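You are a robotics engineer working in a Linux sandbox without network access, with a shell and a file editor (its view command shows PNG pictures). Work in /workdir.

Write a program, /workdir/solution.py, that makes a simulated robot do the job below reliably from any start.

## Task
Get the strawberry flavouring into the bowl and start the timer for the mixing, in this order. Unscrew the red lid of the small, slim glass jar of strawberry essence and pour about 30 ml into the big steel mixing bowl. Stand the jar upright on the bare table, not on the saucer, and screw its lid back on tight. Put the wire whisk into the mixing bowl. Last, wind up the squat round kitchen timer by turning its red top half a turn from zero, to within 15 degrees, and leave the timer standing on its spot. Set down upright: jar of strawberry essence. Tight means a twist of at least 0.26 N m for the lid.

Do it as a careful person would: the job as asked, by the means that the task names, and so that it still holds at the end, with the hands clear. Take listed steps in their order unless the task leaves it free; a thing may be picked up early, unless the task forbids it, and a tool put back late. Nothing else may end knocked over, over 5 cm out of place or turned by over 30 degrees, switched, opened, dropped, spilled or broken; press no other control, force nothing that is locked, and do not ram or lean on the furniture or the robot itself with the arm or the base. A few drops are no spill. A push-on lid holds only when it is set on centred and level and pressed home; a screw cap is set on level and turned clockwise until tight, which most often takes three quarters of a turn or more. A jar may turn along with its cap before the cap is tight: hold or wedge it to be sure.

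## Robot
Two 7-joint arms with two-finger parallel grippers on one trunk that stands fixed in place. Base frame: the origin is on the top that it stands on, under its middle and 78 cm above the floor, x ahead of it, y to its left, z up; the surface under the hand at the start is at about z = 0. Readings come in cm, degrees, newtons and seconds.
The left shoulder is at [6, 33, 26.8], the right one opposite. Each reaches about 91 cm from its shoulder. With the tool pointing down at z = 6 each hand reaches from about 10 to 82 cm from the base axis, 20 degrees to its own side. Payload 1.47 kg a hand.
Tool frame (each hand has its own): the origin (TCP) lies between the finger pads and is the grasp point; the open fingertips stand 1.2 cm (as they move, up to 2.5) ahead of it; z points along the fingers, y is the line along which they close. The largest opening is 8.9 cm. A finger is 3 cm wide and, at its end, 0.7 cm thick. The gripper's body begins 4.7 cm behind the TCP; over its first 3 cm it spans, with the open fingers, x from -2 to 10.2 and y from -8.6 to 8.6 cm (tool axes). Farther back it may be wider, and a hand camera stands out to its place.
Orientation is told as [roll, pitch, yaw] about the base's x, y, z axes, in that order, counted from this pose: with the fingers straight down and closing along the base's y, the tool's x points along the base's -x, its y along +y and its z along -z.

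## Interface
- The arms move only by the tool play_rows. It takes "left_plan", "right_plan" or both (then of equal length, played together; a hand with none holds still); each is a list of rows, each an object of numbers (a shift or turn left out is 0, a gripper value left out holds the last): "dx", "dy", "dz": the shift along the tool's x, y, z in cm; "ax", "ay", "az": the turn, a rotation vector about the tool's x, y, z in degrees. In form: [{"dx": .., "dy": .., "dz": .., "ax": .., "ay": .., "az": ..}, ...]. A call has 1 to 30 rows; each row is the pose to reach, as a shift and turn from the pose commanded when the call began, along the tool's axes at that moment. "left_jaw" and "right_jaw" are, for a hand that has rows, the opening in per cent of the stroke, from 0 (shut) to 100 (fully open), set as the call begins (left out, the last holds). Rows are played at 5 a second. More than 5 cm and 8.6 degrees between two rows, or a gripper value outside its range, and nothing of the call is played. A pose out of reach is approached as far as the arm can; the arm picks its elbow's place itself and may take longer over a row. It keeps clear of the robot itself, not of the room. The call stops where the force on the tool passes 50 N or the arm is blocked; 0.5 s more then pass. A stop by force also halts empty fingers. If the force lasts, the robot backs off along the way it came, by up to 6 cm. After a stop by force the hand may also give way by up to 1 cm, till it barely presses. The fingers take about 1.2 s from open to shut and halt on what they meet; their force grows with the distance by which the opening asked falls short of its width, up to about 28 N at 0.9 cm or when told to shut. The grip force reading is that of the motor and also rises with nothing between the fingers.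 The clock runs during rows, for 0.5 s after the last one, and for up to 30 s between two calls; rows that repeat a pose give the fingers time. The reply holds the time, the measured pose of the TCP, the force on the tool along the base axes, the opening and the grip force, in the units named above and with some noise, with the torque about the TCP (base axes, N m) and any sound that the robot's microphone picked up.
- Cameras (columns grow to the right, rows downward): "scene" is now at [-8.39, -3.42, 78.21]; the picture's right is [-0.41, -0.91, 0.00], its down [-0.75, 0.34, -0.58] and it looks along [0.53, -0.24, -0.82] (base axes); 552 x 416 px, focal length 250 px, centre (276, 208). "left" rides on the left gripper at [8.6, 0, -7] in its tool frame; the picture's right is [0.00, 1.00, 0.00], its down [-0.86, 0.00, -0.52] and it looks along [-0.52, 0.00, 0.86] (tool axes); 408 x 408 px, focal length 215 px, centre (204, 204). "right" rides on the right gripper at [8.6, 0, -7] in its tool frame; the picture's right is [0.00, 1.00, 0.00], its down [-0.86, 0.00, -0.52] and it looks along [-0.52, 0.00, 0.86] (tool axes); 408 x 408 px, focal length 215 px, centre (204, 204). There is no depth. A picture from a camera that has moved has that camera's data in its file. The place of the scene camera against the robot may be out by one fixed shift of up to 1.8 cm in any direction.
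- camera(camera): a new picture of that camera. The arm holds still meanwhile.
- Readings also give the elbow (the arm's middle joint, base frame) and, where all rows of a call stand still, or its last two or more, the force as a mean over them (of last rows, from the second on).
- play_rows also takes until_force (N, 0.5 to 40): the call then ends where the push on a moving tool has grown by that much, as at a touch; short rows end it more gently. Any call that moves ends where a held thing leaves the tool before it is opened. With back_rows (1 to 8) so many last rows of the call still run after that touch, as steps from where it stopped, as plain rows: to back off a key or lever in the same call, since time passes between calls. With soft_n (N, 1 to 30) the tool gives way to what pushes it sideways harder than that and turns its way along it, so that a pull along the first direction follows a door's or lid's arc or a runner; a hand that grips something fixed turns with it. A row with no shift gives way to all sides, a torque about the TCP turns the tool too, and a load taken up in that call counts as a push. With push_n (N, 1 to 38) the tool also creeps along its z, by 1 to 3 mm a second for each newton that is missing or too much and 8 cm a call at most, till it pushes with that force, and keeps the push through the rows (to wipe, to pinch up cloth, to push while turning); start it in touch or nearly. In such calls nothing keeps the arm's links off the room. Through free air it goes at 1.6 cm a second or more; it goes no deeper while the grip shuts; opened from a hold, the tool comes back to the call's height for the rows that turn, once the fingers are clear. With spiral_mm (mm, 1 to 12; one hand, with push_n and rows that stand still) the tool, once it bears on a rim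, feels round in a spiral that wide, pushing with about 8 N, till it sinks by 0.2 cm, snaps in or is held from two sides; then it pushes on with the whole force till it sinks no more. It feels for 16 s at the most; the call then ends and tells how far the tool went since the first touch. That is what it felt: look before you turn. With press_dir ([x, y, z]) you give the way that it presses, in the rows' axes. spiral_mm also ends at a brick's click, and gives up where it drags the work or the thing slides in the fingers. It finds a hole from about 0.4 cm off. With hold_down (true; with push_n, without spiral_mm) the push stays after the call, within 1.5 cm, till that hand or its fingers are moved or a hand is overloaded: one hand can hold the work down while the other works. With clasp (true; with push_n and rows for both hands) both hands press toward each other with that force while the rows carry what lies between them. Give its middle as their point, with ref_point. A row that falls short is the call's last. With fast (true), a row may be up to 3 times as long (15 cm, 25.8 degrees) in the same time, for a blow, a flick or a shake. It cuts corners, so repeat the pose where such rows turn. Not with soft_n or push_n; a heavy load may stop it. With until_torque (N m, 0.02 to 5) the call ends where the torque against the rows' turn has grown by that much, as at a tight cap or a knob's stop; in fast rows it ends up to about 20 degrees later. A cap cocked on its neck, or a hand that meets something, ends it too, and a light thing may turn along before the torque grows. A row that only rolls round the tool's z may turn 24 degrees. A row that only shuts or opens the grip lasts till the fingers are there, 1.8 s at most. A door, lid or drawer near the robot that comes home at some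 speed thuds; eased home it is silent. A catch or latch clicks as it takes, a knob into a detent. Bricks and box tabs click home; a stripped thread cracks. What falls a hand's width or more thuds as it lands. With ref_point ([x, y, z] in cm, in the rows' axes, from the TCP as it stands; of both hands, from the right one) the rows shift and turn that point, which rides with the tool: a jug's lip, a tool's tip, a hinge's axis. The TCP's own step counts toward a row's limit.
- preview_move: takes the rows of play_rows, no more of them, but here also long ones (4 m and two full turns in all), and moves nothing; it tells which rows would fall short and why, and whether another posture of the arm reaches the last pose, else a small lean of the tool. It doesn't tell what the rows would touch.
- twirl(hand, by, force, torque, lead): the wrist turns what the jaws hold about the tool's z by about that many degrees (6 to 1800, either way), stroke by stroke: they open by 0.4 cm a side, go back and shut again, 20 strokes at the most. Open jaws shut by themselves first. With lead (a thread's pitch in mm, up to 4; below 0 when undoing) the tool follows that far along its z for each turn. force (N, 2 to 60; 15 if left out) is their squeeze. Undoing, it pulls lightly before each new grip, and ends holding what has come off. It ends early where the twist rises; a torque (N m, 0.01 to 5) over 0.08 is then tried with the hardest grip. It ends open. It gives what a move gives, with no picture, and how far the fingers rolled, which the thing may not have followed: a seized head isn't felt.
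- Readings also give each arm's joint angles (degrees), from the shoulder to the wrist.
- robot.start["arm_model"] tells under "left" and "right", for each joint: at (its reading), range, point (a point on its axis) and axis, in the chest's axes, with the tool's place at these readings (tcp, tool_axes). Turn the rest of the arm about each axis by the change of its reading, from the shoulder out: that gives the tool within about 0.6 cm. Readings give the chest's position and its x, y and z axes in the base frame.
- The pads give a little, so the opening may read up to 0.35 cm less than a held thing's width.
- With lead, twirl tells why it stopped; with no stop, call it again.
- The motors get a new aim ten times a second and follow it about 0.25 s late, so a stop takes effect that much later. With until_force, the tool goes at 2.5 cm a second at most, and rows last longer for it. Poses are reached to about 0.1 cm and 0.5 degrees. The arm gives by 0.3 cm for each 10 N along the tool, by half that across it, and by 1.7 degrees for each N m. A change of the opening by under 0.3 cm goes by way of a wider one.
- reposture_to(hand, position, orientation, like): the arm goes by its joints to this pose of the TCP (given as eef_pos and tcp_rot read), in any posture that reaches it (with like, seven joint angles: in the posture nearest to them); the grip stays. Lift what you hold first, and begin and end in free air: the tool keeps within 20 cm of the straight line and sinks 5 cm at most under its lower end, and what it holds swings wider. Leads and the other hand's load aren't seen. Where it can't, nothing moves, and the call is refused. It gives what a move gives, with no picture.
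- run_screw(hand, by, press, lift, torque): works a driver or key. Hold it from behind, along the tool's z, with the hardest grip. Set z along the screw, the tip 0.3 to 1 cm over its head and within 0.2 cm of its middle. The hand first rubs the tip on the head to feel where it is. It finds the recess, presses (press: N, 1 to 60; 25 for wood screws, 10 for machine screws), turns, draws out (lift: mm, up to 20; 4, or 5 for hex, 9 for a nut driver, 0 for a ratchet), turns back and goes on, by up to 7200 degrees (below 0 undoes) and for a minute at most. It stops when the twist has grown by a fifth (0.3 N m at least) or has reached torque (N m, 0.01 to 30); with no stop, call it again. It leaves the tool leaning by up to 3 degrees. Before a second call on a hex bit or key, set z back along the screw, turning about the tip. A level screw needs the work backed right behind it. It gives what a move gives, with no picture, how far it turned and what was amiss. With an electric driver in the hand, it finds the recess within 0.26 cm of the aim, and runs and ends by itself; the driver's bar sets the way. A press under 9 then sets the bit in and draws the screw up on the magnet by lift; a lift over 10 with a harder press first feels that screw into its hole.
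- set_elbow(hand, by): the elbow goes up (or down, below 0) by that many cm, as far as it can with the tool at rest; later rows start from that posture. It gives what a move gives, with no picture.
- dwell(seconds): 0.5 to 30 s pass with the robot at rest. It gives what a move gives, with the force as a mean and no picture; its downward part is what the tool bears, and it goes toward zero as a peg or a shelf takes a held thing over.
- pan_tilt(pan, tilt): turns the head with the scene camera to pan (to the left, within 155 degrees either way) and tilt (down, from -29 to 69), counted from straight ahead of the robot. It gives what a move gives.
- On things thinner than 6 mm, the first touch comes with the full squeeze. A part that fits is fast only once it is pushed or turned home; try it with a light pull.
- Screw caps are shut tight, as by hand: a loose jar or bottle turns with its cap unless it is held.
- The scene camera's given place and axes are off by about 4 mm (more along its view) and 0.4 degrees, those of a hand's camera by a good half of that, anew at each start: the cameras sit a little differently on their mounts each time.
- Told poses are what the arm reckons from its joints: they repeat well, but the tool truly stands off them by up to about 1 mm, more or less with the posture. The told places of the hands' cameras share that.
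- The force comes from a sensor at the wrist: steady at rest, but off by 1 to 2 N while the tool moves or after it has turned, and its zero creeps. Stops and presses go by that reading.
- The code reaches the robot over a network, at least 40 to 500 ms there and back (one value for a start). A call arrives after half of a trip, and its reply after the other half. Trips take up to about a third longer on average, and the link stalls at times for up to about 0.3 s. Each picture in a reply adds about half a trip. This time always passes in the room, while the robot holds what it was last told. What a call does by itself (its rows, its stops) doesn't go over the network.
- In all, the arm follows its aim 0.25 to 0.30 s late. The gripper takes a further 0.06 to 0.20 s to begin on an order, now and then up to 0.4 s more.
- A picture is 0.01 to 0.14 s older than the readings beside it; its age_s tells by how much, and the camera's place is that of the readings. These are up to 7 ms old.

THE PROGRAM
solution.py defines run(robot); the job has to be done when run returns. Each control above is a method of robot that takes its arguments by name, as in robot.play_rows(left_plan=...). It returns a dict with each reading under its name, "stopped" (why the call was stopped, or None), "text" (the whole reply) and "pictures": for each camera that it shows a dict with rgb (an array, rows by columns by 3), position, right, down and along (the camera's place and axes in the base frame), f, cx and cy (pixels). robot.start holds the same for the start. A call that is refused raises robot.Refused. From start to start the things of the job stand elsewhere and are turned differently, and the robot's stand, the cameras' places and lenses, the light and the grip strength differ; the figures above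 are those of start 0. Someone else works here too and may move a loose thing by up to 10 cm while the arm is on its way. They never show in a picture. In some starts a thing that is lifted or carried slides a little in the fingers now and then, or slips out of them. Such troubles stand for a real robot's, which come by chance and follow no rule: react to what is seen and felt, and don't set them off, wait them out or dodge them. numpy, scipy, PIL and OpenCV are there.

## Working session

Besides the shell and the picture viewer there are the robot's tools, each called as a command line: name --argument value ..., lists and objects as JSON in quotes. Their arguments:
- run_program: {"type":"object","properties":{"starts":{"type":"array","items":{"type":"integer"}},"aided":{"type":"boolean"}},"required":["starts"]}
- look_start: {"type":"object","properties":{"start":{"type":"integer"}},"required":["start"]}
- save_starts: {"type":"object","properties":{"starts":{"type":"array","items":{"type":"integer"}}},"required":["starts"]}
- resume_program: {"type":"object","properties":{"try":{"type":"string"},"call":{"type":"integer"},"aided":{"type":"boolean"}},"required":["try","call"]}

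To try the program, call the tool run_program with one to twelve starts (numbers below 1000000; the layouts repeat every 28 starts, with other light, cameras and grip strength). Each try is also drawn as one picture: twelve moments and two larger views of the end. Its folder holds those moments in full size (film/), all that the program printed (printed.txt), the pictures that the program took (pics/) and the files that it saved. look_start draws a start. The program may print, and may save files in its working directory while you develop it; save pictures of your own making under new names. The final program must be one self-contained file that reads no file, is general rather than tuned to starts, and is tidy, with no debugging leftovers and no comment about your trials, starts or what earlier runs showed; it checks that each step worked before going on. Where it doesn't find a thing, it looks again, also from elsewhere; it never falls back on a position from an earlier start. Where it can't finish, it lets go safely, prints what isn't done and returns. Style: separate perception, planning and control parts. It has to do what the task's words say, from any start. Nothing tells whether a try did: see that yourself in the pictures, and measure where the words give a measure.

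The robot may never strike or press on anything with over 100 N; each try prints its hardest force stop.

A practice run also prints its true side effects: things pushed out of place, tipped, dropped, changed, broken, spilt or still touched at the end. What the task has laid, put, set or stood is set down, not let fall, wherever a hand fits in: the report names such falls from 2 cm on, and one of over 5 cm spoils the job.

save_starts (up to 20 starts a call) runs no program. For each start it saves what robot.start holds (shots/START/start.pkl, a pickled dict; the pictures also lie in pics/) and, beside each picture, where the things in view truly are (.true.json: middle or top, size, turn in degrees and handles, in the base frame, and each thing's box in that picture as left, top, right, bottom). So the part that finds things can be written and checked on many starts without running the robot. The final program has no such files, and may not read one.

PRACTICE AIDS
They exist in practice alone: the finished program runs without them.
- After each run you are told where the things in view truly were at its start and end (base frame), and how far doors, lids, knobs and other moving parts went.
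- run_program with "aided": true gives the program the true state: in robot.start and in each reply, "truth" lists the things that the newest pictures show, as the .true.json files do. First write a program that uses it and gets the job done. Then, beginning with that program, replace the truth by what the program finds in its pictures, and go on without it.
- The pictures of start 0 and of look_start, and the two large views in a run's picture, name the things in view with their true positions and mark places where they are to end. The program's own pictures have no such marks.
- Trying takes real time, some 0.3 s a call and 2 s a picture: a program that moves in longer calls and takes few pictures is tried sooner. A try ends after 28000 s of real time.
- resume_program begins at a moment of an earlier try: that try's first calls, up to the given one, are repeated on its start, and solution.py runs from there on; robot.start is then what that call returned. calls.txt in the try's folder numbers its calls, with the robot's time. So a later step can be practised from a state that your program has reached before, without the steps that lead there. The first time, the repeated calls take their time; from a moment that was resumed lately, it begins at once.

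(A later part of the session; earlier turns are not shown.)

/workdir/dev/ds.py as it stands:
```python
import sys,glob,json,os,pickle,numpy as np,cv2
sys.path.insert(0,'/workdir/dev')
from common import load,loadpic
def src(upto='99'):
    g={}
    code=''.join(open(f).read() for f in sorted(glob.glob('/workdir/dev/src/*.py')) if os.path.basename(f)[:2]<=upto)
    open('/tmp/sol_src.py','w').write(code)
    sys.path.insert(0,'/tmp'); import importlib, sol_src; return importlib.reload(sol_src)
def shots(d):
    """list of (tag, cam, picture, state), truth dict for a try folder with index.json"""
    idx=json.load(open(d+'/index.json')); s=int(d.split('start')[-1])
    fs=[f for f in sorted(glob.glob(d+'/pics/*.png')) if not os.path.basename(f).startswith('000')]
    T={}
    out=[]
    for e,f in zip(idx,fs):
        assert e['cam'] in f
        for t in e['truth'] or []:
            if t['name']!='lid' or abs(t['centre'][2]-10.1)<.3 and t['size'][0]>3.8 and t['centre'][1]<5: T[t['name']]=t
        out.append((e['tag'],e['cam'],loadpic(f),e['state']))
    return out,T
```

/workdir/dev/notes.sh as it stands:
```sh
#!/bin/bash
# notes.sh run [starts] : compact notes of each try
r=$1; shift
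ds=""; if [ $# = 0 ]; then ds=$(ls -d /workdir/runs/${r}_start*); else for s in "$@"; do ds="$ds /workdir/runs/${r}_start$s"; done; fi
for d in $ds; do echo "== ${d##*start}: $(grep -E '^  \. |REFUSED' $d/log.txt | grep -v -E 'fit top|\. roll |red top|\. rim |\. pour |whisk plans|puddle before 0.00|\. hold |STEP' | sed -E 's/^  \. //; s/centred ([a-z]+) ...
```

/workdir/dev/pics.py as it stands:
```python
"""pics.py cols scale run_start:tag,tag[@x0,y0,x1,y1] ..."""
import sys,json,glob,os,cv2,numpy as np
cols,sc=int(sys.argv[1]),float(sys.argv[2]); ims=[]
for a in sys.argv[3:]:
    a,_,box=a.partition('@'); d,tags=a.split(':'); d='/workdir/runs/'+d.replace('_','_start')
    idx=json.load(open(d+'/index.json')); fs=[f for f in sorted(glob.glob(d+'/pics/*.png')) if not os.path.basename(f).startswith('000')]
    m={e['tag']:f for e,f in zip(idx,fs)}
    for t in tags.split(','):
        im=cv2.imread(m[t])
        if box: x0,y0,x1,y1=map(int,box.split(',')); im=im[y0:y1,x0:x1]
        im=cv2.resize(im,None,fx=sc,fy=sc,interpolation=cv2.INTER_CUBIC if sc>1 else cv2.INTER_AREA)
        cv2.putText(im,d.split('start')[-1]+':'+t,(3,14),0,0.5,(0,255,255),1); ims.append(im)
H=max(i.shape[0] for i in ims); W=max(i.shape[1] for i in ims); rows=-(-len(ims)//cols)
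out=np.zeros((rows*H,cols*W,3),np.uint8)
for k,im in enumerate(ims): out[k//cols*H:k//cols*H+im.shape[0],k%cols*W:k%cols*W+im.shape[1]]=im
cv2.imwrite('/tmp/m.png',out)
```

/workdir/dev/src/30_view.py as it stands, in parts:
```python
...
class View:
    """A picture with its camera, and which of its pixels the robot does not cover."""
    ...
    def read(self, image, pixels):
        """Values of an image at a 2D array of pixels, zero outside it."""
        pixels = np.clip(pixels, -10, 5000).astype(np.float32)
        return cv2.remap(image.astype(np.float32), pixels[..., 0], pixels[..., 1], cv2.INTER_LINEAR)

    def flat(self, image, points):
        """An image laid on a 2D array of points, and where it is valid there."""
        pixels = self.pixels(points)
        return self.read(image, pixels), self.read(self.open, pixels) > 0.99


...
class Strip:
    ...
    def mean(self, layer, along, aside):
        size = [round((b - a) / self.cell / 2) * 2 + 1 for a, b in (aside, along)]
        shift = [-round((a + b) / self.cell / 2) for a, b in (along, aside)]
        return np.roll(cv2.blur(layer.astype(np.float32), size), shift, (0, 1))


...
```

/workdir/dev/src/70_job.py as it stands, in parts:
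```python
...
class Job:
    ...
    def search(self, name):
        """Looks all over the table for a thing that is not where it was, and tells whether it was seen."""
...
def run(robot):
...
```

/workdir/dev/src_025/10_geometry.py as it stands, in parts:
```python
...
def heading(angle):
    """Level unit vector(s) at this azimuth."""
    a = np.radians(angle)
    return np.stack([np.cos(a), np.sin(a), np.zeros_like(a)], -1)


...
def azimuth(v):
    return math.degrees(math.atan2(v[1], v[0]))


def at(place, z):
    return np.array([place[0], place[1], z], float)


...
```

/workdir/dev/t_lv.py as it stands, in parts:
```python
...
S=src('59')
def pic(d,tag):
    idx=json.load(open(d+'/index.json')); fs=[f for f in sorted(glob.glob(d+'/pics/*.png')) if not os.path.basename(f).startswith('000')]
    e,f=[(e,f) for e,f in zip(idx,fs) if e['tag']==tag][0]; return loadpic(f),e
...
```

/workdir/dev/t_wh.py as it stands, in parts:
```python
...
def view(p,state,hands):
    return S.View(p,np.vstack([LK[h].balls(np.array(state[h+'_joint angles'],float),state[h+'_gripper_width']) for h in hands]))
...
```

run_program --starts '[122,123,125,126,127,128,129,130,132,133,137,140]'

```text
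start 122: the program ran to its end; ended at 429 s after 204 calls; force stops 0; side effects: none; picture: runs/026_start122/film.png
truly, at the start (base frame, cm): jar of strawberry essence middle [35.0, -22.5, 5.6], turned -90.0 degrees; steel mixing bowl middle [59.0, -14.5, 6.3], turned -90.0 degrees; work table top [37.0, 25.0, 0.0], turned -90.0 degrees; whisk middle [60.0, 12.7, 2.7], turned 0.0 degrees; dial middle [35.6, -2.8, 4.8], turned to 0.0 degrees (shut 0.0, open 355.0); lid middle [35.0, -22.5, 10.1], turned -90.0 degrees; saucer middle [35.0, -22.5, 1.0], turned -90.0 degrees; rose middle [44.8, -36.2, 4.0], turned -90.0 degrees; lid middle [75.5, 18.5, 26.8], turned -90.0 degrees; leafy cutting middle [44.9, -39.3, 4.3], turned -90.0 degrees; kitchen timer middle [35.6, -2.8, 1.7], turned 11.0 degrees
truly, at the end (base frame, cm): jar of strawberry essence middle [13.9, 0.5, 5.0], turned -89.0 degrees; steel mixing bowl middle [59.0, -14.5, 6.3], turned -90.0 degrees; work table top [37.0, 25.0, 0.0], turned -90.0 degrees; whisk middle [54.3, -16.5, 9.9], turned 18.0 degrees; dial middle [35.3, -3.0, 4.8], turned to 176.7 degrees (shut 0.0, open 355.0); kitchen timer middle [35.3, -3.0, 1.7], turned 5.0 degrees; lid middle [13.9, 0.5, 9.5], turned -125.0 degrees; sieve middle [41.6, 26.0, 2.7], turned -146.0 degrees; glass plate middle [46.2, 27.8, 1.1], turned -90.0 degrees; saucer middle [35.0, -22.5, 1.0], turned -90.0 degrees; spoon middle [45.0, 52.0, 0.9], turned 6.0 degrees; lid middle [75.5, 18.5, 26.8], turned -90.0 degrees; egg middle [27.5, 59.1, 3.1], turned -87.0 degrees; lid middle [74.0, 38.5, 9.5], turned -85.0 degrees; measuring cup middle [26.9, 64.2, 2.9], turned 106.0 degrees; teaspoon middle [48.0, 59.0, 0.7],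 turned -6.0 degrees
truly, parts that move: dial turns from 0 (shut) to 355 (open) degrees: 0 at the start, 0 to 180.3 on the way, 176.7 at the end

start 123: the program ran to its end; ended at 543 s after 260 calls; force stops 0; side effects: none; picture: runs/026_start123/film.png
truly, at the start (base frame, cm): jar of strawberry essence middle [25.6, -23.0, 5.6], turned -90.0 degrees; steel mixing bowl middle [58.6, -21.4, 6.3], turned -76.0 degrees; work table top [32.0, 20.0, 0.0], turned -90.0 degrees; whisk middle [50.5, 12.2, 2.7], turned 0.0 degrees; dial middle [21.7, 0.7, 4.8], turned to 0.0 degrees (shut 0.0, open 355.0); lid middle [25.6, -23.0, 10.1], turned -90.0 degrees; lid middle [66.1, 18.0, 26.8], turned -90.0 degrees; kitchen timer middle [21.7, 0.7, 1.7], turned -111.0 degrees; rose middle [39.8, -41.2, 4.0], turned -90.0 degrees; saucer middle [25.6, -23.0, 1.0], turned -90.0 degrees; sieve middle [32.2, 25.6, 2.7], turned -146.0 degrees; leafy cutting middle [39.9, -44.3, 4.3], turned -90.0 degrees
truly, at the end (base frame, cm): jar of strawberry essence middle [35.1, -14.4, 5.0], turned 85.0 degrees; steel mixing bowl middle [58.6, -21.4, 6.3], turned -76.0 degrees; work table top [32.0, 20.0, 0.0], turned -90.0 degrees; whisk middle [53.6, -22.9, 9.9], turned 11.0 degrees; dial middle [21.5, 0.7, 4.8], turned to 182.7 degrees (shut 0.0, open 355.0); lid middle [35.1, -14.4, 9.5], turned 100.0 degrees; kitchen timer middle [21.5, 0.7, 1.7], turned -110.0 degrees; lid middle [66.1, 18.0, 26.8], turned -90.0 degrees; sieve middle [32.2, 25.6, 2.7], turned -146.0 degrees; lid middle [64.6, 38.0, 9.5], turned -85.0 degrees; glass plate middle [36.8, 27.4, 1.1], turned -90.0 degrees; lid middle [67.1, 30.0, 9.5], turned -100.0 degrees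; spoon middle [35.6, 51.5, 0.9], turned 6.0 degrees; pastry brush middle [55.6, 42.0, 0.6], turned -90.0 degrees; baking powder jar middle [64.6, 38.0, 5.0], turned -85.0 degrees; saucer middle [25.6, -23.0, 1.0], turned -90.0 degrees
truly, parts that move: dial turns from 0 (shut) to 355 (open) degrees: 0 at the start, 0 to 183.2 on the way, 182.7 at the end

start 125: the program ran to its end; ended at 473 s after 223 calls; force stops 0; side effects: none; picture: runs/026_start125/film.png
truly, at the start (base frame, cm): jar of strawberry essence middle [38.5, -23.0, 5.6], turned -90.0 degrees; steel mixing bowl middle [68.0, -21.2, 6.3], turned 0.0 degrees; work table top [37.0, 20.0, 0.0], turned -90.0 degrees; whisk middle [63.4, 12.2, 2.7], turned 0.0 degrees; dial middle [26.4, -0.4, 4.8], turned to 0.0 degrees (shut 0.0, open 355.0); lid middle [38.5, -23.0, 10.1], turned -90.0 degrees; rose middle [44.8, -41.2, 4.0], turned -90.0 degrees; leafy cutting middle [44.9, -44.3, 4.3], turned -90.0 degrees; saucer middle [38.5, -23.0, 1.0], turned -90.0 degrees; small glass middle [45.0, -42.0, 2.3], turned -90.0 degrees; kitchen timer middle [26.4, -0.4, 1.7], turned -94.0 degrees; lid middle [79.0, 18.0, 26.8], turned -90.0 degrees; sieve middle [45.1, 25.6, 2.7], turned -146.0 degrees
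truly, at the end (base frame, cm): jar of strawberry essence middle [45.5, -11.5, 5.0], turned -91.0 degrees; steel mixing bowl middle [68.0, -21.2, 6.3], turned 0.0 degrees; work table top [37.0, 20.0, 0.0], turned -90.0 degrees; whisk middle [62.8, -20.1, 9.8], turned -15.0 degrees; dial middle [26.0, -0.2, 4.8], turned to 180.1 degrees (shut 0.0, open 355.0); kitchen timer middle [26.0, -0.2, 1.7], turned -96.0 degrees; lid middle [45.5, -11.5, 9.5], turned -40.0 degrees; sieve middle [45.1, 25.6, 2.7], turned -146.0 degrees; glass plate middle [49.7, 27.4, 1.1], turned -90.0 degrees; spoon middle [48.5, 51.5, 0.9], turned 6.0 degrees; egg middle [31.0, 58.6, 3.1], turned -87.0 degrees; saucer middle [38.5, -23.0, 1.0], turned -90.0 degrees; measuring cup middle [30.4, 63.7, 2.9], turned 106.0 degrees; lid middle [79.0, 18.0, 26.8], turned -90.0 degrees; teaspoon middle [51.5, 58.5, 0.7], turned -6.0 degrees
truly, parts that move: dial turns from 0 (shut) to 355 (open) degrees: 0 at the start, 0 to 182 on the way, 180.1 at the end

start 126: the program ran to its end; ended at 452 s after 218 calls; force stops 0; side effects: none; picture: runs/026_start126/film.png
truly, at the start (base frame, cm): jar of strawberry essence middle [30.0, -25.9, 5.6], turned -90.0 degrees; steel mixing bowl middle [54.0, -17.9, 6.3], turned -90.0 degrees; work table top [32.0, 20.0, 0.0], turned -90.0 degrees; whisk middle [55.0, 9.3, 2.7], turned 0.0 degrees; dial middle [35.4, -6.0, 4.8], turned to 0.0 degrees (shut 0.0, open 355.0); lid middle [30.0, -25.9, 10.1], turned -90.0 degrees; kitchen timer middle [35.4, -6.0, 1.7], turned -162.0 degrees; rose middle [39.8, -41.2, 4.0], turned -90.0 degrees; sieve middle [36.6, 22.7, 2.7], turned -146.0 degrees; leafy cutting middle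 [39.9, -44.3, 4.3], turned -90.0 degrees; glass plate middle [41.2, 24.5, 1.1], turned -90.0 degrees; saucer middle [30.0, -25.9, 1.0], turned -90.0 degrees; small glass middle [40.0, -42.0, 2.3], turned -90.0 degrees; sunflower oil bottle middle [70.5, 15.1, 13.7], turned -90.0 degrees; dish of oil middle [67.0, 2.1, 2.3], turned -90.0 degrees
truly, at the end (base frame, cm): jar of strawberry essence middle [14.1, -2.5, 5.0], turned -85.0 degrees; steel mixing bowl middle [54.0, -17.9, 6.3], turned -90.0 degrees; work table top [32.0, 20.0, 0.0], turned -90.0 degrees; whisk middle [48.7, -19.0, 9.8], turned 16.0 degrees; dial middle [35.2, -6.0, 4.8], turned to 175.7 degrees (shut 0.0, open 355.0); kitchen timer middle [35.2, -6.0, 1.7], turned -167.0 degrees; lid middle [14.1, -2.5, 9.5], turned -153.0 degrees; sieve middle [36.6, 22.7, 2.7], turned -146.0 degrees; glass plate middle [41.2, 24.5, 1.1], turned -90.0 degrees; spoon middle [40.0, 48.6, 0.9], turned 6.0 degrees; lid middle [70.5, 15.1, 26.8], turned -90.0 degrees; saucer middle [30.0, -25.9, 1.0], turned -90.0 degrees; lid middle [69.0, 35.1, 9.5], turned -85.0 degrees; teaspoon middle [43.0, 55.6, 0.7], turned -6.0 degrees; pastry brush middle [60.0, 39.1, 0.6], turned -90.0 degrees; egg middle [22.5, 55.7, 3.1], turned -87.0 degrees
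truly, parts that move: dial turns from 0 (shut) to 355 (open) degrees: 0 at the start, 0 to 177.2 on the way, 175.7 at the end

start 127: the program ran to its end; ended at 459 s after 235 calls; force stops 0; side effects: none; picture: runs/026_start127/film.png
truly, at the start (base frame, cm): jar of strawberry essence middle [30.0, -27.6, 5.6], turned -90.0 degrees; steel mixing bowl middle [55.4, -21.4, 6.3], turned -173.0 degrees; work table top [32.0, 20.0, 0.0], turned -90.0 degrees; whisk middle [55.0, 7.7, 2.7], turned 0.0 degrees; dial middle [21.1, -6.2, 4.8], turned to 0.0 degrees (shut 0.0, open 355.0); lid middle [30.0, -27.6, 10.1], turned -90.0 degrees; rose middle [39.8, -41.2, 4.0], turned -90.0 degrees; saucer middle [30.0, -27.6, 1.0], turned -90.0 degrees; leafy cutting middle [39.9, -44.3, 4.3], turned -90.0 degrees; kitchen timer middle [21.1, -6.2, 1.7], turned -17.0 degrees; lid middle [70.5, 13.4, 26.8], turned -90.0 degrees; small glass middle [40.0, -42.0, 2.3], turned -90.0 degrees; sieve middle [36.6, 21.0, 2.7], turned -146.0 degrees
truly, at the end (base frame, cm): jar of strawberry essence middle [35.0, -4.0, 5.0], turned -91.0 degrees; steel mixing bowl middle [55.4, -21.4, 6.3], turned -172.0 degrees; work table top [32.0, 20.0, 0.0], turned -90.0 degrees; whisk middle [50.0, -22.2, 9.8], turned 12.0 degrees; dial middle [21.0, -6.2, 4.8], turned to 178.7 degrees (shut 0.0, open 355.0); lid middle [35.0, -4.0, 9.5], turned -124.0 degrees; rose middle [39.8, -41.2, 4.0], turned -90.0 degrees; kitchen timer middle [21.0, -6.2, 1.7], turned -20.0 degrees; leafy cutting middle [39.9, -44.3, 4.3], turned -90.0 degrees; small glass middle [40.0, -42.0, 2.3], turned -90.0 degrees; saucer middle [30.0, -27.6, 1.0], turned -90.0 degrees
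truly, parts that move: dial turns from 0 (shut) to 355 (open) degrees: 0 at the start, 0 to 180.9 on the way, 178.7 at the end

start 128: the program ran to its end; ended at 475 s after 222 calls; force stops 0; side effects: none; picture: runs/026_start128/film.png
truly, at the start (base frame, cm): jar of strawberry essence middle [30.0, -26.6, 5.6], turned -90.0 degrees; steel mixing bowl middle [54.0, -18.6, 6.3], turned -90.0 degrees; work table top [32.0, 20.0, 0.0], turned -90.0 degrees; whisk middle [55.0, 8.6, 2.7], turned 0.0 degrees; dial middle [35.4, -12.7, 4.8], turned to 0.0 degrees (shut 0.0, open 355.0); lid middle [30.0, -26.6, 10.1], turned -90.0 degrees; rose middle [39.8, -41.2, 4.0], turned -90.0 degrees; leafy cutting middle [39.9, -44.3, 4.3], turned -90.0 degrees; small glass middle [40.0, -42.0, 2.3], turned -90.0 degrees; lid middle [70.5, 14.4, 26.8], turned -90.0 degrees
truly, at the end (base frame, cm): jar of strawberry essence middle [18.5, -4.0, 5.0], turned -94.0 degrees; steel mixing bowl middle [54.0, -18.6, 6.3], turned -90.0 degrees; work table top [32.0, 20.0, 0.0], turned -90.0 degrees; whisk middle [50.4, -22.7, 9.8], turned 41.0 degrees; dial middle [35.5, -12.6, 4.8], turned to 178.1 degrees (shut 0.0, open 355.0); lid middle [18.5, -4.0, 9.5], turned -147.0 degrees; kitchen timer middle [35.5, -12.6, 1.7], turned 180.0 degrees; saucer middle [30.0, -26.6, 1.0], turned -90.0 degrees; sieve middle [36.6, 22.0, 2.7], turned -146.0 degrees; spoon middle [40.0, 47.9, 0.9], turned 6.0 degrees; glass plate middle [41.2, 23.8, 1.1], turned -90.0 degrees; lid middle [70.5, 14.4, 26.8], turned -90.0 degrees; lid middle [69.0, 34.4, 9.5], turned -85.0 degrees; rose middle [39.8, -41.2, 4.0], turned -90.0 degrees; teaspoon middle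 [43.0, 54.9, 0.7], turned -6.0 degrees; pastry brush middle [60.0, 38.4, 0.6], turned -90.0 degrees
truly, parts that move: dial turns from 0 (shut) to 355 (open) degrees: 0 at the start, 0 to 179.1 on the way, 178.1 at the end

start 129: the program ran to its end; ended at 403 s after 204 calls; force stops 0; side effects: none; picture: runs/026_start129/film.png
truly, at the start (base frame, cm): jar of strawberry essence middle [27.3, -23.0, 5.6], turned -90.0 degrees; steel mixing bowl middle [63.5, -17.7, 6.3], turned 101.0 degrees; work table top [32.0, 20.0, 0.0], turned -90.0 degrees; whisk middle [52.3, 12.2, 2.7], turned 0.0 degrees; dial middle [26.9, -3.5, 4.8], turned to 0.0 degrees (shut 0.0, open 355.0); lid middle [67.8, 18.0, 26.8], turned -90.0 degrees; lid middle [27.3, -23.0, 10.1], turned -90.0 degrees; sunflower oil bottle middle [67.8, 18.0, 13.7], turned -90.0 degrees; saucer middle [27.3, -23.0, 1.0], turned -90.0 degrees; rose middle [39.8, -41.2, 4.0], turned -90.0 degrees
truly, at the end (base frame, cm): jar of strawberry essence middle [37.9, -16.2, 5.0], turned -92.0 degrees; steel mixing bowl middle [63.5, -17.7, 6.3], turned 101.0 degrees; work table top [32.0, 20.0, 0.0], turned -90.0 degrees; whisk middle [58.3, -16.7, 9.9], turned -11.0 degrees; dial middle [26.9, -3.6, 4.8], turned to 182.8 degrees (shut 0.0, open 355.0); lid middle [37.9, -16.2, 9.5], turned -79.0 degrees; kitchen timer middle [26.9, -3.6, 1.7], turned -172.0 degrees; lid middle [67.8, 18.0, 26.8], turned -90.0 degrees; sieve middle [34.0, 25.6, 2.7], turned -146.0 degrees; glass plate middle [38.6, 27.4, 1.1], turned -90.0 degrees; lid middle [66.3, 38.0, 9.5], turned -85.0 degrees; saucer middle [27.3, -23.0, 1.0], turned -90.0 degrees; spoon middle [37.3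, 51.5, 0.9], turned 6.0 degrees; lid middle [68.8, 30.0, 9.5], turned -100.0 degrees; pastry brush middle [57.3, 42.0, 0.6], turned -90.0 degrees; baking powder jar middle [66.3, 38.0, 5.0], turned -85.0 degrees
truly, parts that move: dial turns from 0 (shut) to 355 (open) degrees: 0 at the start, 0 to 183.3 on the way, 182.8 at the end

start 130: the program ran to its end; ended at 458 s after 203 calls; force stops 0; side effects: none; picture: runs/026_start130/film.png
truly, at the start (base frame, cm): jar of strawberry essence middle [35.0, -23.7, 5.6], turned -90.0 degrees; steel mixing bowl middle [58.9, -16.6, 6.3], turned -85.0 degrees; work table top [37.0, 25.0, 0.0], turned -90.0 degrees; whisk middle [60.0, 11.5, 2.7], turned 0.0 degrees; dial middle [37.9, -5.2, 4.8], turned to 0.0 degrees (shut 0.0, open 355.0); lid middle [35.0, -23.7, 10.1], turned -90.0 degrees; rose middle [44.8, -36.2, 4.0], turned -90.0 degrees; saucer middle [35.0, -23.7, 1.0], turned -90.0 degrees; lid middle [75.5, 17.3, 26.8], turned -90.0 degrees; leafy cutting middle [44.9, -39.3, 4.3], turned -90.0 degrees; sieve middle [41.6, 24.8, 2.7], turned -146.0 degrees; kitchen timer middle [37.9, -5.2, 1.7], turned -54.0 degrees; glass plate middle [46.2, 26.6, 1.1], turned -90.0 degrees; small glass middle [45.0, -37.0, 2.3], turned -90.0 degrees
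truly, at the end (base frame, cm): jar of strawberry essence middle [14.1, -2.4, 5.0], turned -86.0 degrees; steel mixing bowl middle [58.9, -16.6, 6.3], turned -85.0 degrees; work table top [37.0, 25.0, 0.0], turned -90.0 degrees; whisk middle [53.8, -18.1, 9.8], turned 17.0 degrees; dial middle [37.7, -5.4, 4.8], turned to 184.4 degrees (shut 0.0, open 355.0); kitchen timer middle [37.7, -5.4, 1.7], turned -52.0 degrees; lid middle [14.1, -2.4, 9.5], turned -144.0 degrees; sieve middle [41.6, 24.8, 2.7], turned -146.0 degrees; saucer middle [35.0, -23.7, 1.0], turned -90.0 degrees; glass plate middle [46.2, 26.6, 1.1], turned -90.0 degrees; spoon middle [45.0, 50.8, 0.9], turned 6.0 degrees; lid middle [75.5, 17.3, 26.8], turned -90.0 degrees; egg middle [27.5, 57.9, 3.1], turned -87.0 degrees; rose middle [44.8, -36.2, 4.0], turned -90.0 degrees; measuring cup middle [26.9, 63.0, 2.9], turned 106.0 degrees; teaspoon middle [48.0, 57.8, 0.7], turned -6.0 degrees
truly, parts that move: dial turns from 0 (shut) to 355 (open) degrees: 0 at the start, 0 to 184.8 on the way, 184.4 at the end

start 132: the program ran to its end; ended at 430 s after 203 calls; force stops 0; side effects: none; picture: runs/026_start132/film.png
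truly, at the start (base frame, cm): jar of strawberry essence middle [35.0, -14.8, 5.6], turned -90.0 degrees; steel mixing bowl middle [70.8, -7.1, 6.3], turned -83.0 degrees; work table top [37.0, 25.0, 0.0], turned -90.0 degrees; whisk middle [60.0, 20.4, 2.7], turned 0.0 degrees; dial middle [42.7, 10.9, 4.8], turned to 0.0 degrees (shut 0.0, open 355.0); lid middle [35.0, -14.8, 10.1], turned -90.0 degrees; kitchen timer middle [42.7, 10.9, 1.7], turned -178.0 degrees; sieve middle [41.7, 33.8, 2.7], turned -146.0 degrees; saucer middle [35.0, -14.8, 1.0], turned -90.0 degrees; glass plate middle [46.2, 35.6, 1.1], turned -90.0 degrees; lid middle [75.5, 26.2, 26.8], turned -90.0 degrees; rose middle [44.8, -36.2, 4.0], turned -90.0 degrees
truly, at the end (base frame, cm): jar of strawberry essence middle [17.1, -3.9, 5.0], turned -96.0 degrees; steel mixing bowl middle [70.8, -7.1, 6.3], turned -83.0 degrees; work table top [37.0, 25.0, 0.0], turned -90.0 degrees; whisk middle [65.8, -9.0, 9.8], turned 21.0 degrees; dial middle [42.6, 10.8, 4.8], turned to 180.2 degrees (shut 0.0, open 355.0); rose middle [44.8, -36.2, 4.0], turned -90.0 degrees; leafy cutting middle [44.9, -39.3, 4.3], turned -90.0 degrees; kitchen timer middle [42.6, 10.8, 1.7], turned -180.0 degrees; small glass middle [45.0, -37.0, 2.3], turned -90.0 degrees; lid middle [75.5, 26.2, 26.8], turned -90.0 degrees; lid middle [17.1, -3.9, 9.5], turned -149.0 degrees; sieve middle [41.7, 33.8, 2.7], turned -146.0 degrees; glass plate middle [46.2, 35.6, 1.1], turned -90.0 degrees; saucer middle [35.0, -14.8, 1.0], turned -90.0 degrees; sunflower oil bottle middle [75.5, 26.2, 13.7], turned -90.0 degrees; dish of oil middle [72.0, 13.2, 2.3], turned -90.0 degrees
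truly, parts that move: dial turns from 0 (shut) to 355 (open) degrees: 0 at the start, 0 to 180.8 on the way, 180.2 at the end

start 133: the program ran to its end; ended at 511 s after 263 calls; force stops 0; side effects: none; picture: runs/026_start133/film.png
truly, at the start (base frame, cm): jar of strawberry essence middle [35.0, -15.6, 5.6], turned -90.0 degrees; steel mixing bowl middle [69.3, -12.0, 6.3], turned 29.0 degrees; work table top [37.0, 25.0, 0.0], turned -90.0 degrees; whisk middle [60.0, 19.6, 2.7], turned 0.0 degrees; dial middle [26.4, 2.4, 4.8], turned to 0.0 degrees (shut 0.0, open 355.0); lid middle [35.0, -15.6, 10.1], turned -90.0 degrees; kitchen timer middle [26.4, 2.4, 1.7], turned -49.0 degrees; sieve middle [41.7, 32.9, 2.7], turned -146.0 degrees; lid middle [75.5, 25.4, 26.8], turned -90.0 degrees; glass plate middle [46.2, 34.7, 1.1], turned -90.0 degrees
truly, at the end (base frame, cm): jar of strawberry essence middle [45.4, -8.6, 5.0], turned -95.0 degrees; steel mixing bowl middle [69.3, -12.0, 6.3], turned 29.0 degrees; work table top [37.0, 25.0, 0.0], turned -90.0 degrees; whisk middle [64.0, -11.2, 9.8], turned -6.0 degrees; dial middle [26.1, 2.4, 4.8], turned to 180.5 degrees (shut 0.0, open 355.0); rose middle [44.8, -36.2, 4.0], turned -90.0 degrees; kitchen timer middle [26.1, 2.4, 1.7], turned -50.0 degrees; leafy cutting middle [44.9, -39.3, 4.3], turned -90.0 degrees; lid middle [45.4, -8.6, 9.5], turned -79.0 degrees; small glass middle [45.0, -37.0, 2.3], turned -90.0 degrees; saucer middle [35.0, -15.6, 1.0], turned -90.0 degrees
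truly, parts that move: dial turns from 0 (shut) to 355 (open) degrees: 0 at the start, 0 to 181.2 on the way, 180.5 at the end

start 137: the program ran to its end; ended at 444 s after 218 calls; force stops 0; side effects: none; picture: runs/026_start137/film.png
truly, at the start (base frame, cm): jar of strawberry essence middle [28.2, -18.0, 5.6], turned -90.0 degrees; steel mixing bowl middle [56.2, -11.4, 6.3], turned 176.0 degrees; work table top [27.0, 25.0, 0.0], turned -90.0 degrees; whisk middle [53.2, 17.2, 2.7], turned 0.0 degrees; dial middle [11.2, -6.0, 4.8], turned to 0.0 degrees (shut 0.0, open 355.0); lid middle [28.2, -18.0, 10.1], turned -90.0 degrees; lid middle [68.7, 23.0, 26.8], turned -90.0 degrees; rose middle [34.8, -36.2, 4.0], turned -90.0 degrees; leafy cutting middle [34.9, -39.3, 4.3], turned -90.0 degrees
truly, at the end (base frame, cm): jar of strawberry essence middle [24.5, 0.5, 5.0], turned -89.0 degrees; steel mixing bowl middle [56.2, -11.4, 6.3], turned 176.0 degrees; work table top [27.0, 25.0, 0.0], turned -90.0 degrees; whisk middle [50.9, -11.0, 9.8], turned -3.0 degrees; dial middle [11.2, -5.9, 4.8], turned to 181.9 degrees (shut 0.0, open 355.0); lid middle [24.5, 0.5, 9.5], turned -96.0 degrees; rose middle [34.8, -36.2, 4.0], turned -90.0 degrees; leafy cutting middle [34.9, -39.3, 4.3], turned -90.0 degrees; kitchen timer middle [11.2, -5.9, 1.7], turned 27.0 degrees; small glass middle [35.0, -37.0, 2.3], turned -90.0 degrees; saucer middle [28.2, -18.0, 1.0], turned -90.0 degrees
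truly, parts that move: dial turns from 0 (shut) to 355 (open) degrees: 0 at the start, 0 to 182.4 on the way, 181.9 at the end

start 140: the program ran to its end; ended at 472 s after 219 calls; force stops 0; side effects: none; picture: runs/026_start140/film.png
truly, at the start (base frame, cm): jar of strawberry essence middle [30.0, -24.1, 5.6], turned -90.0 degrees; steel mixing bowl middle [54.0, -16.1, 6.3], turned -90.0 degrees; work table top [32.0, 25.0, 0.0], turned -90.0 degrees; whisk middle [55.0, 11.1, 2.7], turned 0.0 degrees; dial middle [13.1, -4.0, 4.8], turned to 0.0 degrees (shut 0.0, open 355.0); lid middle [30.0, -24.1, 10.1], turned -90.0 degrees; lid middle [70.5, 16.9, 26.8], turned -90.0 degrees; rose middle [39.8, -36.2, 4.0], turned -90.0 degrees; leafy cutting middle [39.9, -39.3, 4.3], turned -90.0 degrees; sieve middle [36.6, 24.5, 2.7], turned -146.0 degrees; saucer middle [30.0, -24.1, 1.0], turned -90.0 degrees; glass plate middle [41.2, 26.3, 1.1], turned -90.0 degrees; small glass middle [40.0, -37.0, 2.3], turned -90.0 degrees; sunflower oil bottle middle [70.5, 16.9, 13.7], turned -90.0 degrees; kitchen timer middle [13.1, -4.0, 1.7], turned 96.0 degrees
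truly, at the end (base frame, cm): jar of strawberry essence middle [27.5, -4.0, 5.0], turned -89.0 degrees; steel mixing bowl middle [54.1, -16.1, 6.3], turned -90.0 degrees; whisk middle [49.0, -15.6, 9.9], turned -7.0 degrees; dial middle [13.2, -4.0, 4.8], turned to 180.4 degrees (shut 0.0, open 355.0); lid middle [27.5, -4.0, 9.5], turned -149.0 degrees; rose middle [39.8, -36.2, 4.0], turned -90.0 degrees; leafy cutting middle [39.9, -39.3, 4.3], turned -90.0 degrees; kitchen timer middle [13.2, -4.0, 1.7], turned 96.0 degrees; small glass middle [40.0, -37.0, 2.3], turned -90.0 degrees; saucer middle [30.0, -24.1, 1.0], turned -90.0 degrees
truly, parts that move: dial turns from 0 (shut) to 355 (open) degrees: 0 at the start, 0 to 181.1 on the way, 180.4 at the end
```

```bash
cd /workdir; dev/notes.sh 026 123 133 127| cut -c1-1500; for k in "in bowl" "tight" "puddle " "lid on" ; do echo -n "$k: "; grep -h "^  \. $k" runs/026_start*/log.txt | grep -v before | sed "s/^  \. $k//" | tr '\n' ';'; echo; done; grep -c LOST runs/026_start*/log.txt | sed 's/.*start//; s/.log.txt//' | tr '\n' ' '; ls runs/026_start123 | head -20
```

```text
== 123: whisk [43.24 12.12 1.4 ] 8 1.39;c-jar;res 0.10;LOST the right hand lost what it held;lying [36.97 -12.13 2.55] 36 0.64;lying fit [36.89 -12.2 2.55] 38;raise left 12 (array([30.5, -11.5, 0. ]), -140);lying [36.89 -12.2 2.15] 38 0.74;lying fit [36.89 -12.2 2.15] 38;lying grasp [0.04 -0.02 0.01];stood [-0.02 -0.06 0.01];c-jar;res 0.14;c-jar;res 0.01;pull 220 -4.13;pull 275 -0.86;lid on 0.10 0.05;puddle 0.72;stood [-0.01 -0.02 0.52];neck 0.90;c-lid;res 0.09;seat [-0.02 -0.03 1.02];spiral [0.01 -0.1 -0.17];lid on 0.89 0.85;c-jar;res 0.06;screw 54.96 False;screw 110.22 False;screw 165.27 False;screw 220.53 False;screw 251.19 True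;tight 0.44;whisk plan right 75 12.30;whisk fit [43.66 11.73 1.4 ] 2 0.36;whisk fit [43.16 11.63 1.4 ] 0 0.39;whisk down True [0.11 -0.16 -0.8 ];in bowl 0.38;c-timer;res 0.21;wound 182.40;
== 133: whisk [50.85 19.25 1.4 ] 0 1.29;c-jar;res 0.18;c-jar;res 0.12;pull 220 -5.74;pull 275 -0.10;lid on 0.01 0;puddle 0.73;stood [0. -0.07 0.1 ];neck 0.87;c-lid;res 0.24;seat [0.01 -0.07 0.03];lid on 0.70 0.72;c-jar;res 0.21;screw 54.82 False;screw 109.95 False;screw 165.17 False;screw 220.39 False;screw 251.62 True;tight 0.44;whisk plan right 47 -7.18;whisk fit [52.63 18.79 1.4 ] -2 0.30;whisk fit [52.72 18.98 1.4 ] 0 0.41;LOST the right hand lost what it held;whisk [49.45 19.25 1.4 ] 0 1.35;whisk plan right 47 -7.18;whisk fit [51.25 18.25 1.4 ] 0 0.31;whisk fit [50.98 18.88 1.4 ] -1 0.43;LOST the right hand lost what it held;whisk [46.3 18.2 1.4] 0 1.49;whisk plan right 47 -7.18;whisk fit [47.11 18.03 1.4 ] 2 0.36;whisk fit [47.13 17.53 1.4 ] 3 0.44;whisk down True [0.12 0. -0.48];in bowl 0.35;c-timer;res 0.09;wound 182.30;
== 127: whisk [47.14 7.01 1.4 ] 8 1.48;c-jar;res 0.09;c-jar;res 0.13;pull 210 -6.31;pull 245 -5.85;pull 280 -0.31;lid on 0 0;puddle 0.76;stood [0. -0. -0.03];neck 0.91;c-lid;res 0.20;seat [-0.04 0.02 -0.06];lid on 0.74 0.75;c-jar;res 0.14;screw 35.22 False;screw 70.34 False;screw 105.26 False;screw 140.18 False;screw 175.10 False;screw 210.22 False;screw 245.24 False;screw 265.24 True;tight 0.47;whisk plan right 75 13.40;whisk fit [48.31 6.12 1.4 ] -6 0.38;whisk fit [47.21 7.41 1.4 ] 1 0.38;whisk down True [0.03 0.07 -0.45];in bowl 0.45;c-timer;res 0.32;wound 182.40;
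in bowl:  0.41; 0.38; 0.38; 0.45; 0.45; 0.36; 0.40; 0.42; 0.38; 0.35; 0.36; 0.33;
tight:  0.45; 0.44; 0.43; 0.43; 0.47; 0.44; 0.42; 0.43; 0.46; 0.44; 0.46; 0.43;
puddle : 0.76;0.72;0.73;0.74;0.76;0.74;0.75;0.76;0.73;0.73;0.74;0.73;
lid on:  0.00 0.00; 0.78 0.77; 0.10 0.05; 0.89 0.85; 0.28 0.01; 0.60 0.81; 0.12 0.00; 0.73 0.80; 0.00 0.00; 0.74 0.75; 0.00 0.00; 0.83 0.81; 0.02 0.00; 0.80 0.78; 0.00 0.00; 0.93 0.93; 0.00 0.00; 0.89 0.85; 0.01 0.00; 0.70 0.72; 0.14 0.00; 0.53 0.67; 0.01 0.00; 0.81 0.81;
122:0 123:1 125:0 126:0 127:0 128:0 129:0 130:0 132:0 133:2 137:0 140:0 calls.txt
film
film.png
index.json
log.txt
pics
printed.txt
solution.py
```

```bash
cd /workdir; grep -A22 "STEP pour" runs/026_start122/log.txt | cut -c1-200; cat runs/026_start122/printed.txt | head -20; cat dev/wrap.py
```

```text
  . STEP pour the essence
79 162.9 play  R [35.15,-22.18,34.03] [0.3,-0.2,-14.8] w6.15 g0.1 F[-0.2,0.1,-0.2] M[-0.01,-0.03,-0.01] q[37,-34,-12,128,-6,85,-138]
80 168.4 repo  R [49.97,-36.18,37.98] [0.0,0.0,75.1] w6.15 g0.1 F[-0.2,-0.3,-0.4] M[0.07,-0.01,-0.02] q[-4,-6,0,99,0,87,101]
81 169.5 play {'right_jaw': 100.0} R [49.96,-36.18,37.98] [0.0,0.0,75.1] w8.87 g0.1 F[-0.3,-0.3,-0.4] M[0.07,-0.02,-0.02] q[-4,-6,0,99,0,87,101]
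82 pic right
83 pic scene
  . rim 12.90 [ 57.5 -15.5  12.5] 0.46 0.22483908
84 174.7 play  L [14.74,0.78,22.66] [0.4,78.1,20.3] w4.22 g26.4 F[-0.4,0.0,-2.3] M[-0.03,0.04,0.02] q[31,5,5,136,55,101,-148]
  . pour [(np.float64(10.465375309870694), -70), (np.float64(10.868206218478399), -75)]
85 181.1 play  L [53.81,-15.98,23.64] [0.2,78.1,109.9] w4.22 g27.3 F[0.8,1.03,-2.15] M[-0.05,0.01,-0.09] q[37,22,2,111,129,40,-145]
86 pic left
87 pic right
88 pic scene
  . rim 12.90 [ 57.8 -15.6  12.5] 0.50 0.2675195
89 pic right
  . puddle before 0.00
90 188.9 play  L [50.66,-17.2,19.64] [88.9,5.4,-172.0] w4.22 g27.3 F[0.0,0.9,-1.5] M[0.03,-0.01,-0.02] q[24,31,12,112,124,61,-69]
91 194.6 dwel {'seconds': 5.0}
92 200.7 play  L [53.83,-16.04,23.7] [-0.3,77.8,109.5] w4.22 g26.5 F[0.49,1.07,-1.89] M[-0.04,0.01,-0.11] q[36,22,3,111,129,40,-145]
93 pic right
  . puddle 0.76
  . STEP stand the jar
94 pic right


class _Spy:
    NAMES = {'jar of strawberry essence': 'jar', 'steel mixing bowl': 'bowl', 'whisk': 'whisk', 'dial': 'dial', 'kitchen timer': 'timer', 'lid': 'lid', 'saucer': 'saucer'}
    def __init__(s, robot):
        import json
        s.r, s.start, s.Refused, s.n, s.T, s.idx, s.last = robot, robot.start, robot.Refused, 0, {}, [], robot.start
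        s.f = open('log.txt', 'w'); LOGFILE.append(s.f); s.truth(robot.start)
    def truth(s, r):
        for t in r.get('truth') or []:
            k = s.NAMES.get(t['name'])
            if k is None or (k == 'lid' and t['size'][0] < 3.8 and t['centre'][1] > 5): continue
            v = (t['centre'], t.get('yaw', t.get('now')), t.get('tilt'))
            if s.T.get(k) != v: s.T[k] = v; print('    T', k, *v, file=s.f)
    def __getattr__(s, name):
        def call(**k):
            import json
            try: r = getattr(s.r, name)(**k)
            except s.Refused as e:
                s.n += 1; print(s.n, name, 'REFUSED', e, file=s.f, flush=True); raise
            s.n += 1
            if name == 'camera':
                print(s.n, 'pic', k['camera'], file=s.f)
                s.idx.append(dict(tag=str(s.n), cam=k['camera'], truth=r.get('truth'), state={a: b for a, b in s.last.items() if a not in ('pictures', 'truth', 'text', 'arm_model')}))
                json.dump(s.idx, open('index.json', 'w'))
            elif 'time' in r:
                s.last = r
                hs = [h for h in HANDS if h + '_plan' in k or k.get('hand') == h] or []
                o = {a: (round(b, 2) if isinstance(b, float) else b) for a, b in k.items() if a not in ('left_plan', 'right_plan', 'like', 'position', 'orientation', 'hand')}
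                print(s.n, r['time'], name[:4], o or '', *[f"{h[0].upper()} {r[h+'_eef_pos']} {r[h+'_tcp_rot']} w{r[h+'_gripper_width']} g{r[h+'_grasp_force']} F{r.get(h+'_mean force') or r[h+'_wrist_force']} M{r[h+'_moment']} q{[round(x) for x in r[h+'_joint angles']]}".replace(', ', ',') for h in hs], file=s.f)
            if r.get('stopped'): print('    STOP', r['stopped'][:150], file=s.f)
            x = [l for l in r['text'].split('\n') if l and not l.startswith(('time', 'left_', 'right_', 'chest', 'head', 'taken', 'stopped')) and 'joints allow' not in l]
            if x and name != 'camera': print('    TEXT', x, file=s.f)
            s.truth(r); s.f.flush()
            return r
        return call

_run = run
def run(robot):
    _run(_Spy(robot))
```

```bash
cd /workdir; cat > dev/poured.py <<'E'
import sys,re,glob,numpy as np
for r in sys.argv[1:]:
    out=[]
    for d in sorted(glob.glob(f'/workdir/runs/{r}_start*')):
        L=open(d+'/log.txt').read().split('\n')
        i=[k for k,l in enumerate(L) if ' dwel ' in l]
        if not i: continue
        i=i[-1]; fz=lambda l: float(re.search(r'F\[([^\]]*)\]',l).group(1).split(',')[2])
        plays=[l for l in L[:i] if ' play ' in l and ' L [' in l]
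        out.append(fz(L[i+1])-fz(plays[-2]))
    print(r,np.round(np.array(out)/9.81*1000),'mean g',np.mean(out)/9.81*1000)
E
python dev/poured.py 023 025 026; rm -f /tmp/m.png; python - <<'E'
import glob,subprocess
a=[]
for d in sorted(glob.glob('/workdir/runs/026_start*'))[:8]:
    L=open(d+'/log.txt').read().split('\n')
    for i,l in enumerate(L):
        if l.startswith('  . in bowl'): a.append(d.split('runs/')[1].replace('start','')+':'+L[i-1].split()[0])
subprocess.run(['python','/workdir/dev/pics.py','4','0.75']+a)
E
```

```text
023 [42. 35. 38. 16. 12. 20. 61. 35. 18. 66. 33.] mean g 34.19516263552961
025 [47. 22. 37.  4. 31. 46. 40. 20. 29. 65. 18. 17.] mean g 31.34556574923548
026 [27. 29. 25. 46. 47. 31. 36. 27. 31. 32. 20. -3.] mean g 28.797145769622823
```

View /tmp/m.png

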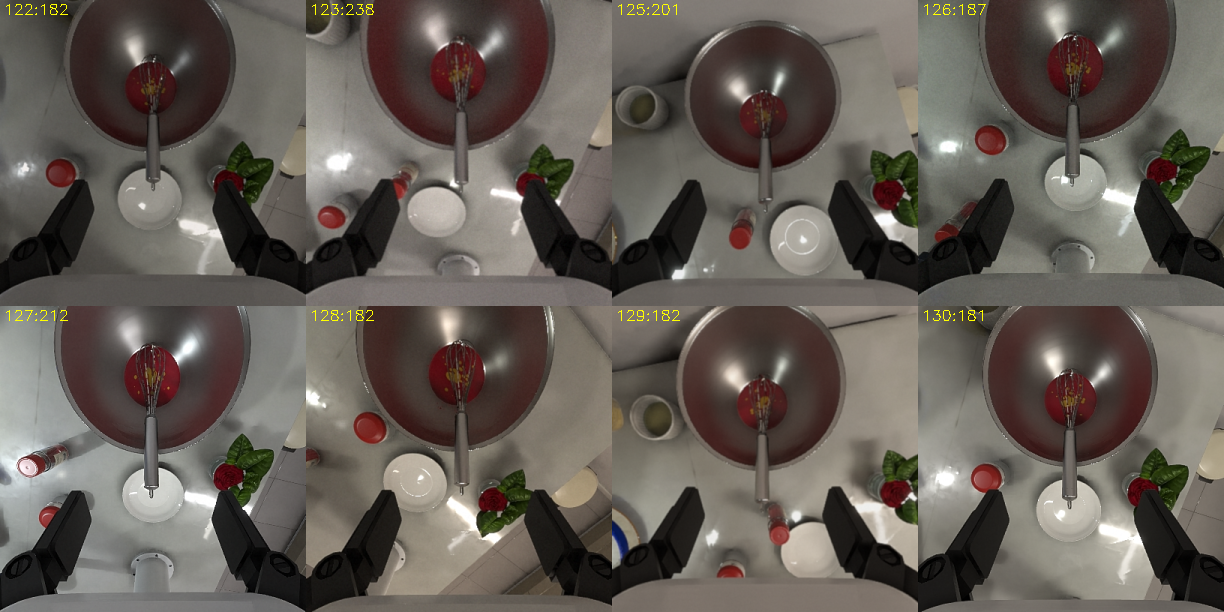

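```bash
cd /workdir; cat dev/t_lv.py dev/t_lv2.py | head -70; grep -n "pic left" runs/026_start122/log.txt | head -20; grep -n -B1 -A1 "lid on\|neck\|stood" runs/026_start122/log.txt | cut -c1-140
```

```text
import sys,re; sys.path.insert(0,'/workdir/dev')
from ds import *
S=src('59')
def pic(d,tag):
    idx=json.load(open(d+'/index.json')); fs=[f for f in sorted(glob.glob(d+'/pics/*.png')) if not os.path.basename(f).startswith('000')]
    e,f=[(e,f) for e,f in zip(idx,fs) if e['tag']==tag][0]; return loadpic(f),e
if __name__=='__main__':
  ims=[]
  for s in sys.argv[1:]:
    d='/workdir/runs/'+s.replace('_','_start'); log=open(d+'/log.txt').read()
    a=re.search(r'(\d+) pic left',log.split('STEP pour')[1])[1]; b=re.search(r'(\d+) pic left',log.split('STEP stand')[1])[1]
    for tag in (a,b):
        p,e=pic(d,tag); c=[t for t in e['truth'] if t['name'].startswith('jar of')][0]['centre']; v=S.View(p,np.zeros((0,4)))
        k=2; x0,y0=150,200; im=cv2.resize(np.clip(p['rgb'][y0:350,x0:260,::-1]*1.6,0,255).astype(np.uint8),None,fx=k,fy=k,interpolation=cv2.INTER_CUBIC)
        back=S.azimuth(np.array(c)-v.eye)
        for z in range(0,7):
            for ang,col in ((180,(0,255,0)),(0,(255,255,0))):
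                q=(v.pixels(S.at(c,z)+1.9*S.heading(back+ang))-[x0,y0]+.5)*k; o=-30 if ang else 20
                cv2.line(im,(int(q[0])+o,int(q[1])),(int(q[0])+o+20,int(q[1])),col,1); cv2.putText(im,str(z),(int(q[0])+o+(-12 if ang else 22),int(q[1])+4),0,.4,col)
        ims.append(im)
  cv2.imwrite("/tmp/m.png",np.vstack([np.hstack(ims[::2]),np.hstack(ims[1::2])]))
from t_lv import *
np.set_printoptions(precision=2,suppress=True,linewidth=200)
def level(view,place):
    heights=np.arange(1.0,7.01,0.05)
    back=S.azimuth(place-view.eye); out=[]
    for side in (180,0):
        arc=S.heading(back+side+np.linspace(-55,55,31))
        ring=lambda r:view.flat(view.redness,S.at(place,0)+heights[:,None,None]*S.UP+r*arc)[0]
        step=np.mean([ring(r) for r in (1.6,1.75)],0)-np.mean([ring(r) for r in (2.05,2.2)],0)
        out.append(np.median(step,axis=1))
    near,far=out; s=near+far
    return [heights[near.argmax()],near.max(),heights[far.argmax()],far.max(),heights[s.argmax()],s.max(),s[abs(heights-heights[s.argmax()])>.8].max()]
for d in sorted(glob.glob('/workdir/runs/01[34]_*')):
    log=open(d+'/log.txt').read()
    if 'STEP screw' not in log: continue
    a=re.search(r'(\d+) pic left',log.split('STEP pour')[1])[1]; b=re.search(r'(\d+) pic left',log.split('STEP stand')[1])[1]
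    o=[]
    for tag in (a,b):
        p,e=pic(d,tag); c=np.array([t for t in e['truth'] if t['name'].startswith('jar of')][0]['centre']); v=S.View(p,np.zeros((0,4)))
        o.append(np.array(level(v,c)))
    print(d[-2:],*o,round(e['state']['left_tcp_rot'][2]),'ml %.1f'%((o[0][4]-o[1][4])*np.pi*1.9**2))
6:5 pic left
13:12 pic left
57:37 pic left
60:39 pic left
109:77 pic left
111:78 pic left
122:86 pic left
146:103 pic left
174:120 pic left
229:162 pic left
109-77 pic left
110:  . lid on 0.00 0.00
111-78 pic left
--
141-    STOP stopped in row 2 (left hand): the force on the tool changed by as much as was asked; the commanded pose now lies on the row's l
142:  . stood [-0.03  0.01  0.  ]
143-100 218.6 play {'left_jaw': 81.08} L [14.71,0.78,5.17] [-0.2,77.9,19.8] w7.21 g0.1 F[0.07,-0.01,0.06] M[0.0,0.0,-0.01] q[33,33,5,131,55,
--
146-103 pic left
147:  . neck [13.94  0.44 10.  ] 0.93
148:  . STEP screw the lid on
149-  . roll [13.94  0.44 11.3 ] 75 379.12 1.40
--
174-120 pic left
175:  . lid on 0.78 0.77
176-  . roll [13.94  0.44 11.3 ] 75 379.12 1.39
```

```bash
cd /workdir/dev; export OMP_NUM_THREADS=1; cat > t_lv3.py <<'E'
from t_lv import *
np.set_printoptions(precision=2,suppress=True,linewidth=200)
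def level(view,place):
    heights=np.arange(1.0,7.01,0.05)
    back=S.azimuth(place-view.eye); out=[]
    for side in (180,0):
        arc=S.heading(back+side+np.linspace(-55,55,31))
        ring=lambda r:view.flat(view.redness,S.at(place,0)+heights[:,None,None]*S.UP+r*arc)[0]
        step=np.mean([ring(r) for r in (1.6,1.75)],0)-np.mean([ring(r) for r in (2.05,2.2)],0)
        out.append(np.median(step,axis=1))
    s=out[0]+out[1]
    return heights[s.argmax()],s.max()
ims=[]
for d in sorted(glob.glob('/workdir/runs/02[56]_*')):
    log=open(d+'/log.txt').read()
    a=re.findall(r'(\d+) pic left',log.split('STEP pour')[0])[-1]; b=re.search(r'(\d+) pic left',log.split('STEP stand')[1])[1]
    c=np.array(re.search(r'neck \[([^\]]*)\]',log)[1].split(),float); o=[]
    for tag in (a,b):
        p,e=pic(d,tag); v=S.View(p,np.zeros((0,4))); o.append(level(v,c))
        ims.append(np.clip(p['rgb'][110:350,160:250,::-1]*1.4,0,255).astype(np.uint8))
    print(d[-3:],np.array(o).ravel(),'ml %.0f'%((o[0][0]-o[1][0])*np.pi*1.9**2),end=' | ')
n=12
cv2.imwrite('/tmp/m.png',np.vstack([np.hstack(ims[k:2*n:2]) for k in (0,1)]+[np.hstack(ims[2*n+k::2]) for k in (0,1)]))
E
rm -f /tmp/m.png; python t_lv3.py
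```

```text
112 [4.1  0.13 2.05 0.04] ml 23 | 113 [6.85 0.18 6.8  0.05] ml 1 | 114 [4.   0.13 3.15 0.03] ml 10 | 115 [4.55 0.14 2.45 0.05] ml 24 | 116 [6.9  0.19 2.05 0.07] ml 55 | 117 [4.1  0.14 2.6  0.04] ml 17 | 118 [4.15 0.14 2.15 0.04] ml 23 | 119 [4.   0.18 2.05 0.05] ml 22 | 120 [3.85 0.13 2.95 0.08] ml 10 | 121 [4.45 0.13 1.85 0.07] ml 29 | 124 [6.55 0.15 6.3  0.07] ml 3 | 131 [6.95 0.19 2.5  0.09] ml 50 | 122 [7.   0.09 2.15 0.06] ml 55 | 123 [4.85 0.19 2.25 0.13] ml 29 | 125 [5.3  0.15 3.55 0.05] ml 20 | 126 [4.1  0.15 2.7  0.08] ml 16 | 127 [3.35 0.2  2.05 0.06] ml 15 | 128 [7.   0.13 2.25 0.06] ml 54 | 129 [6.65 0.16 2.4  0.07] ml 48 | 130 [6.7  0.11 1.5  0.06] ml 59 | 132 [3.7  0.08 7.   0.04] ml -37 | 133 [7.   0.2  2.5  0.04] ml 51 | 137 [4.25 0.12 2.5  0.05] ml 20 | 140 [3.55 0.11 2.15 0.03] ml 16 | 
```

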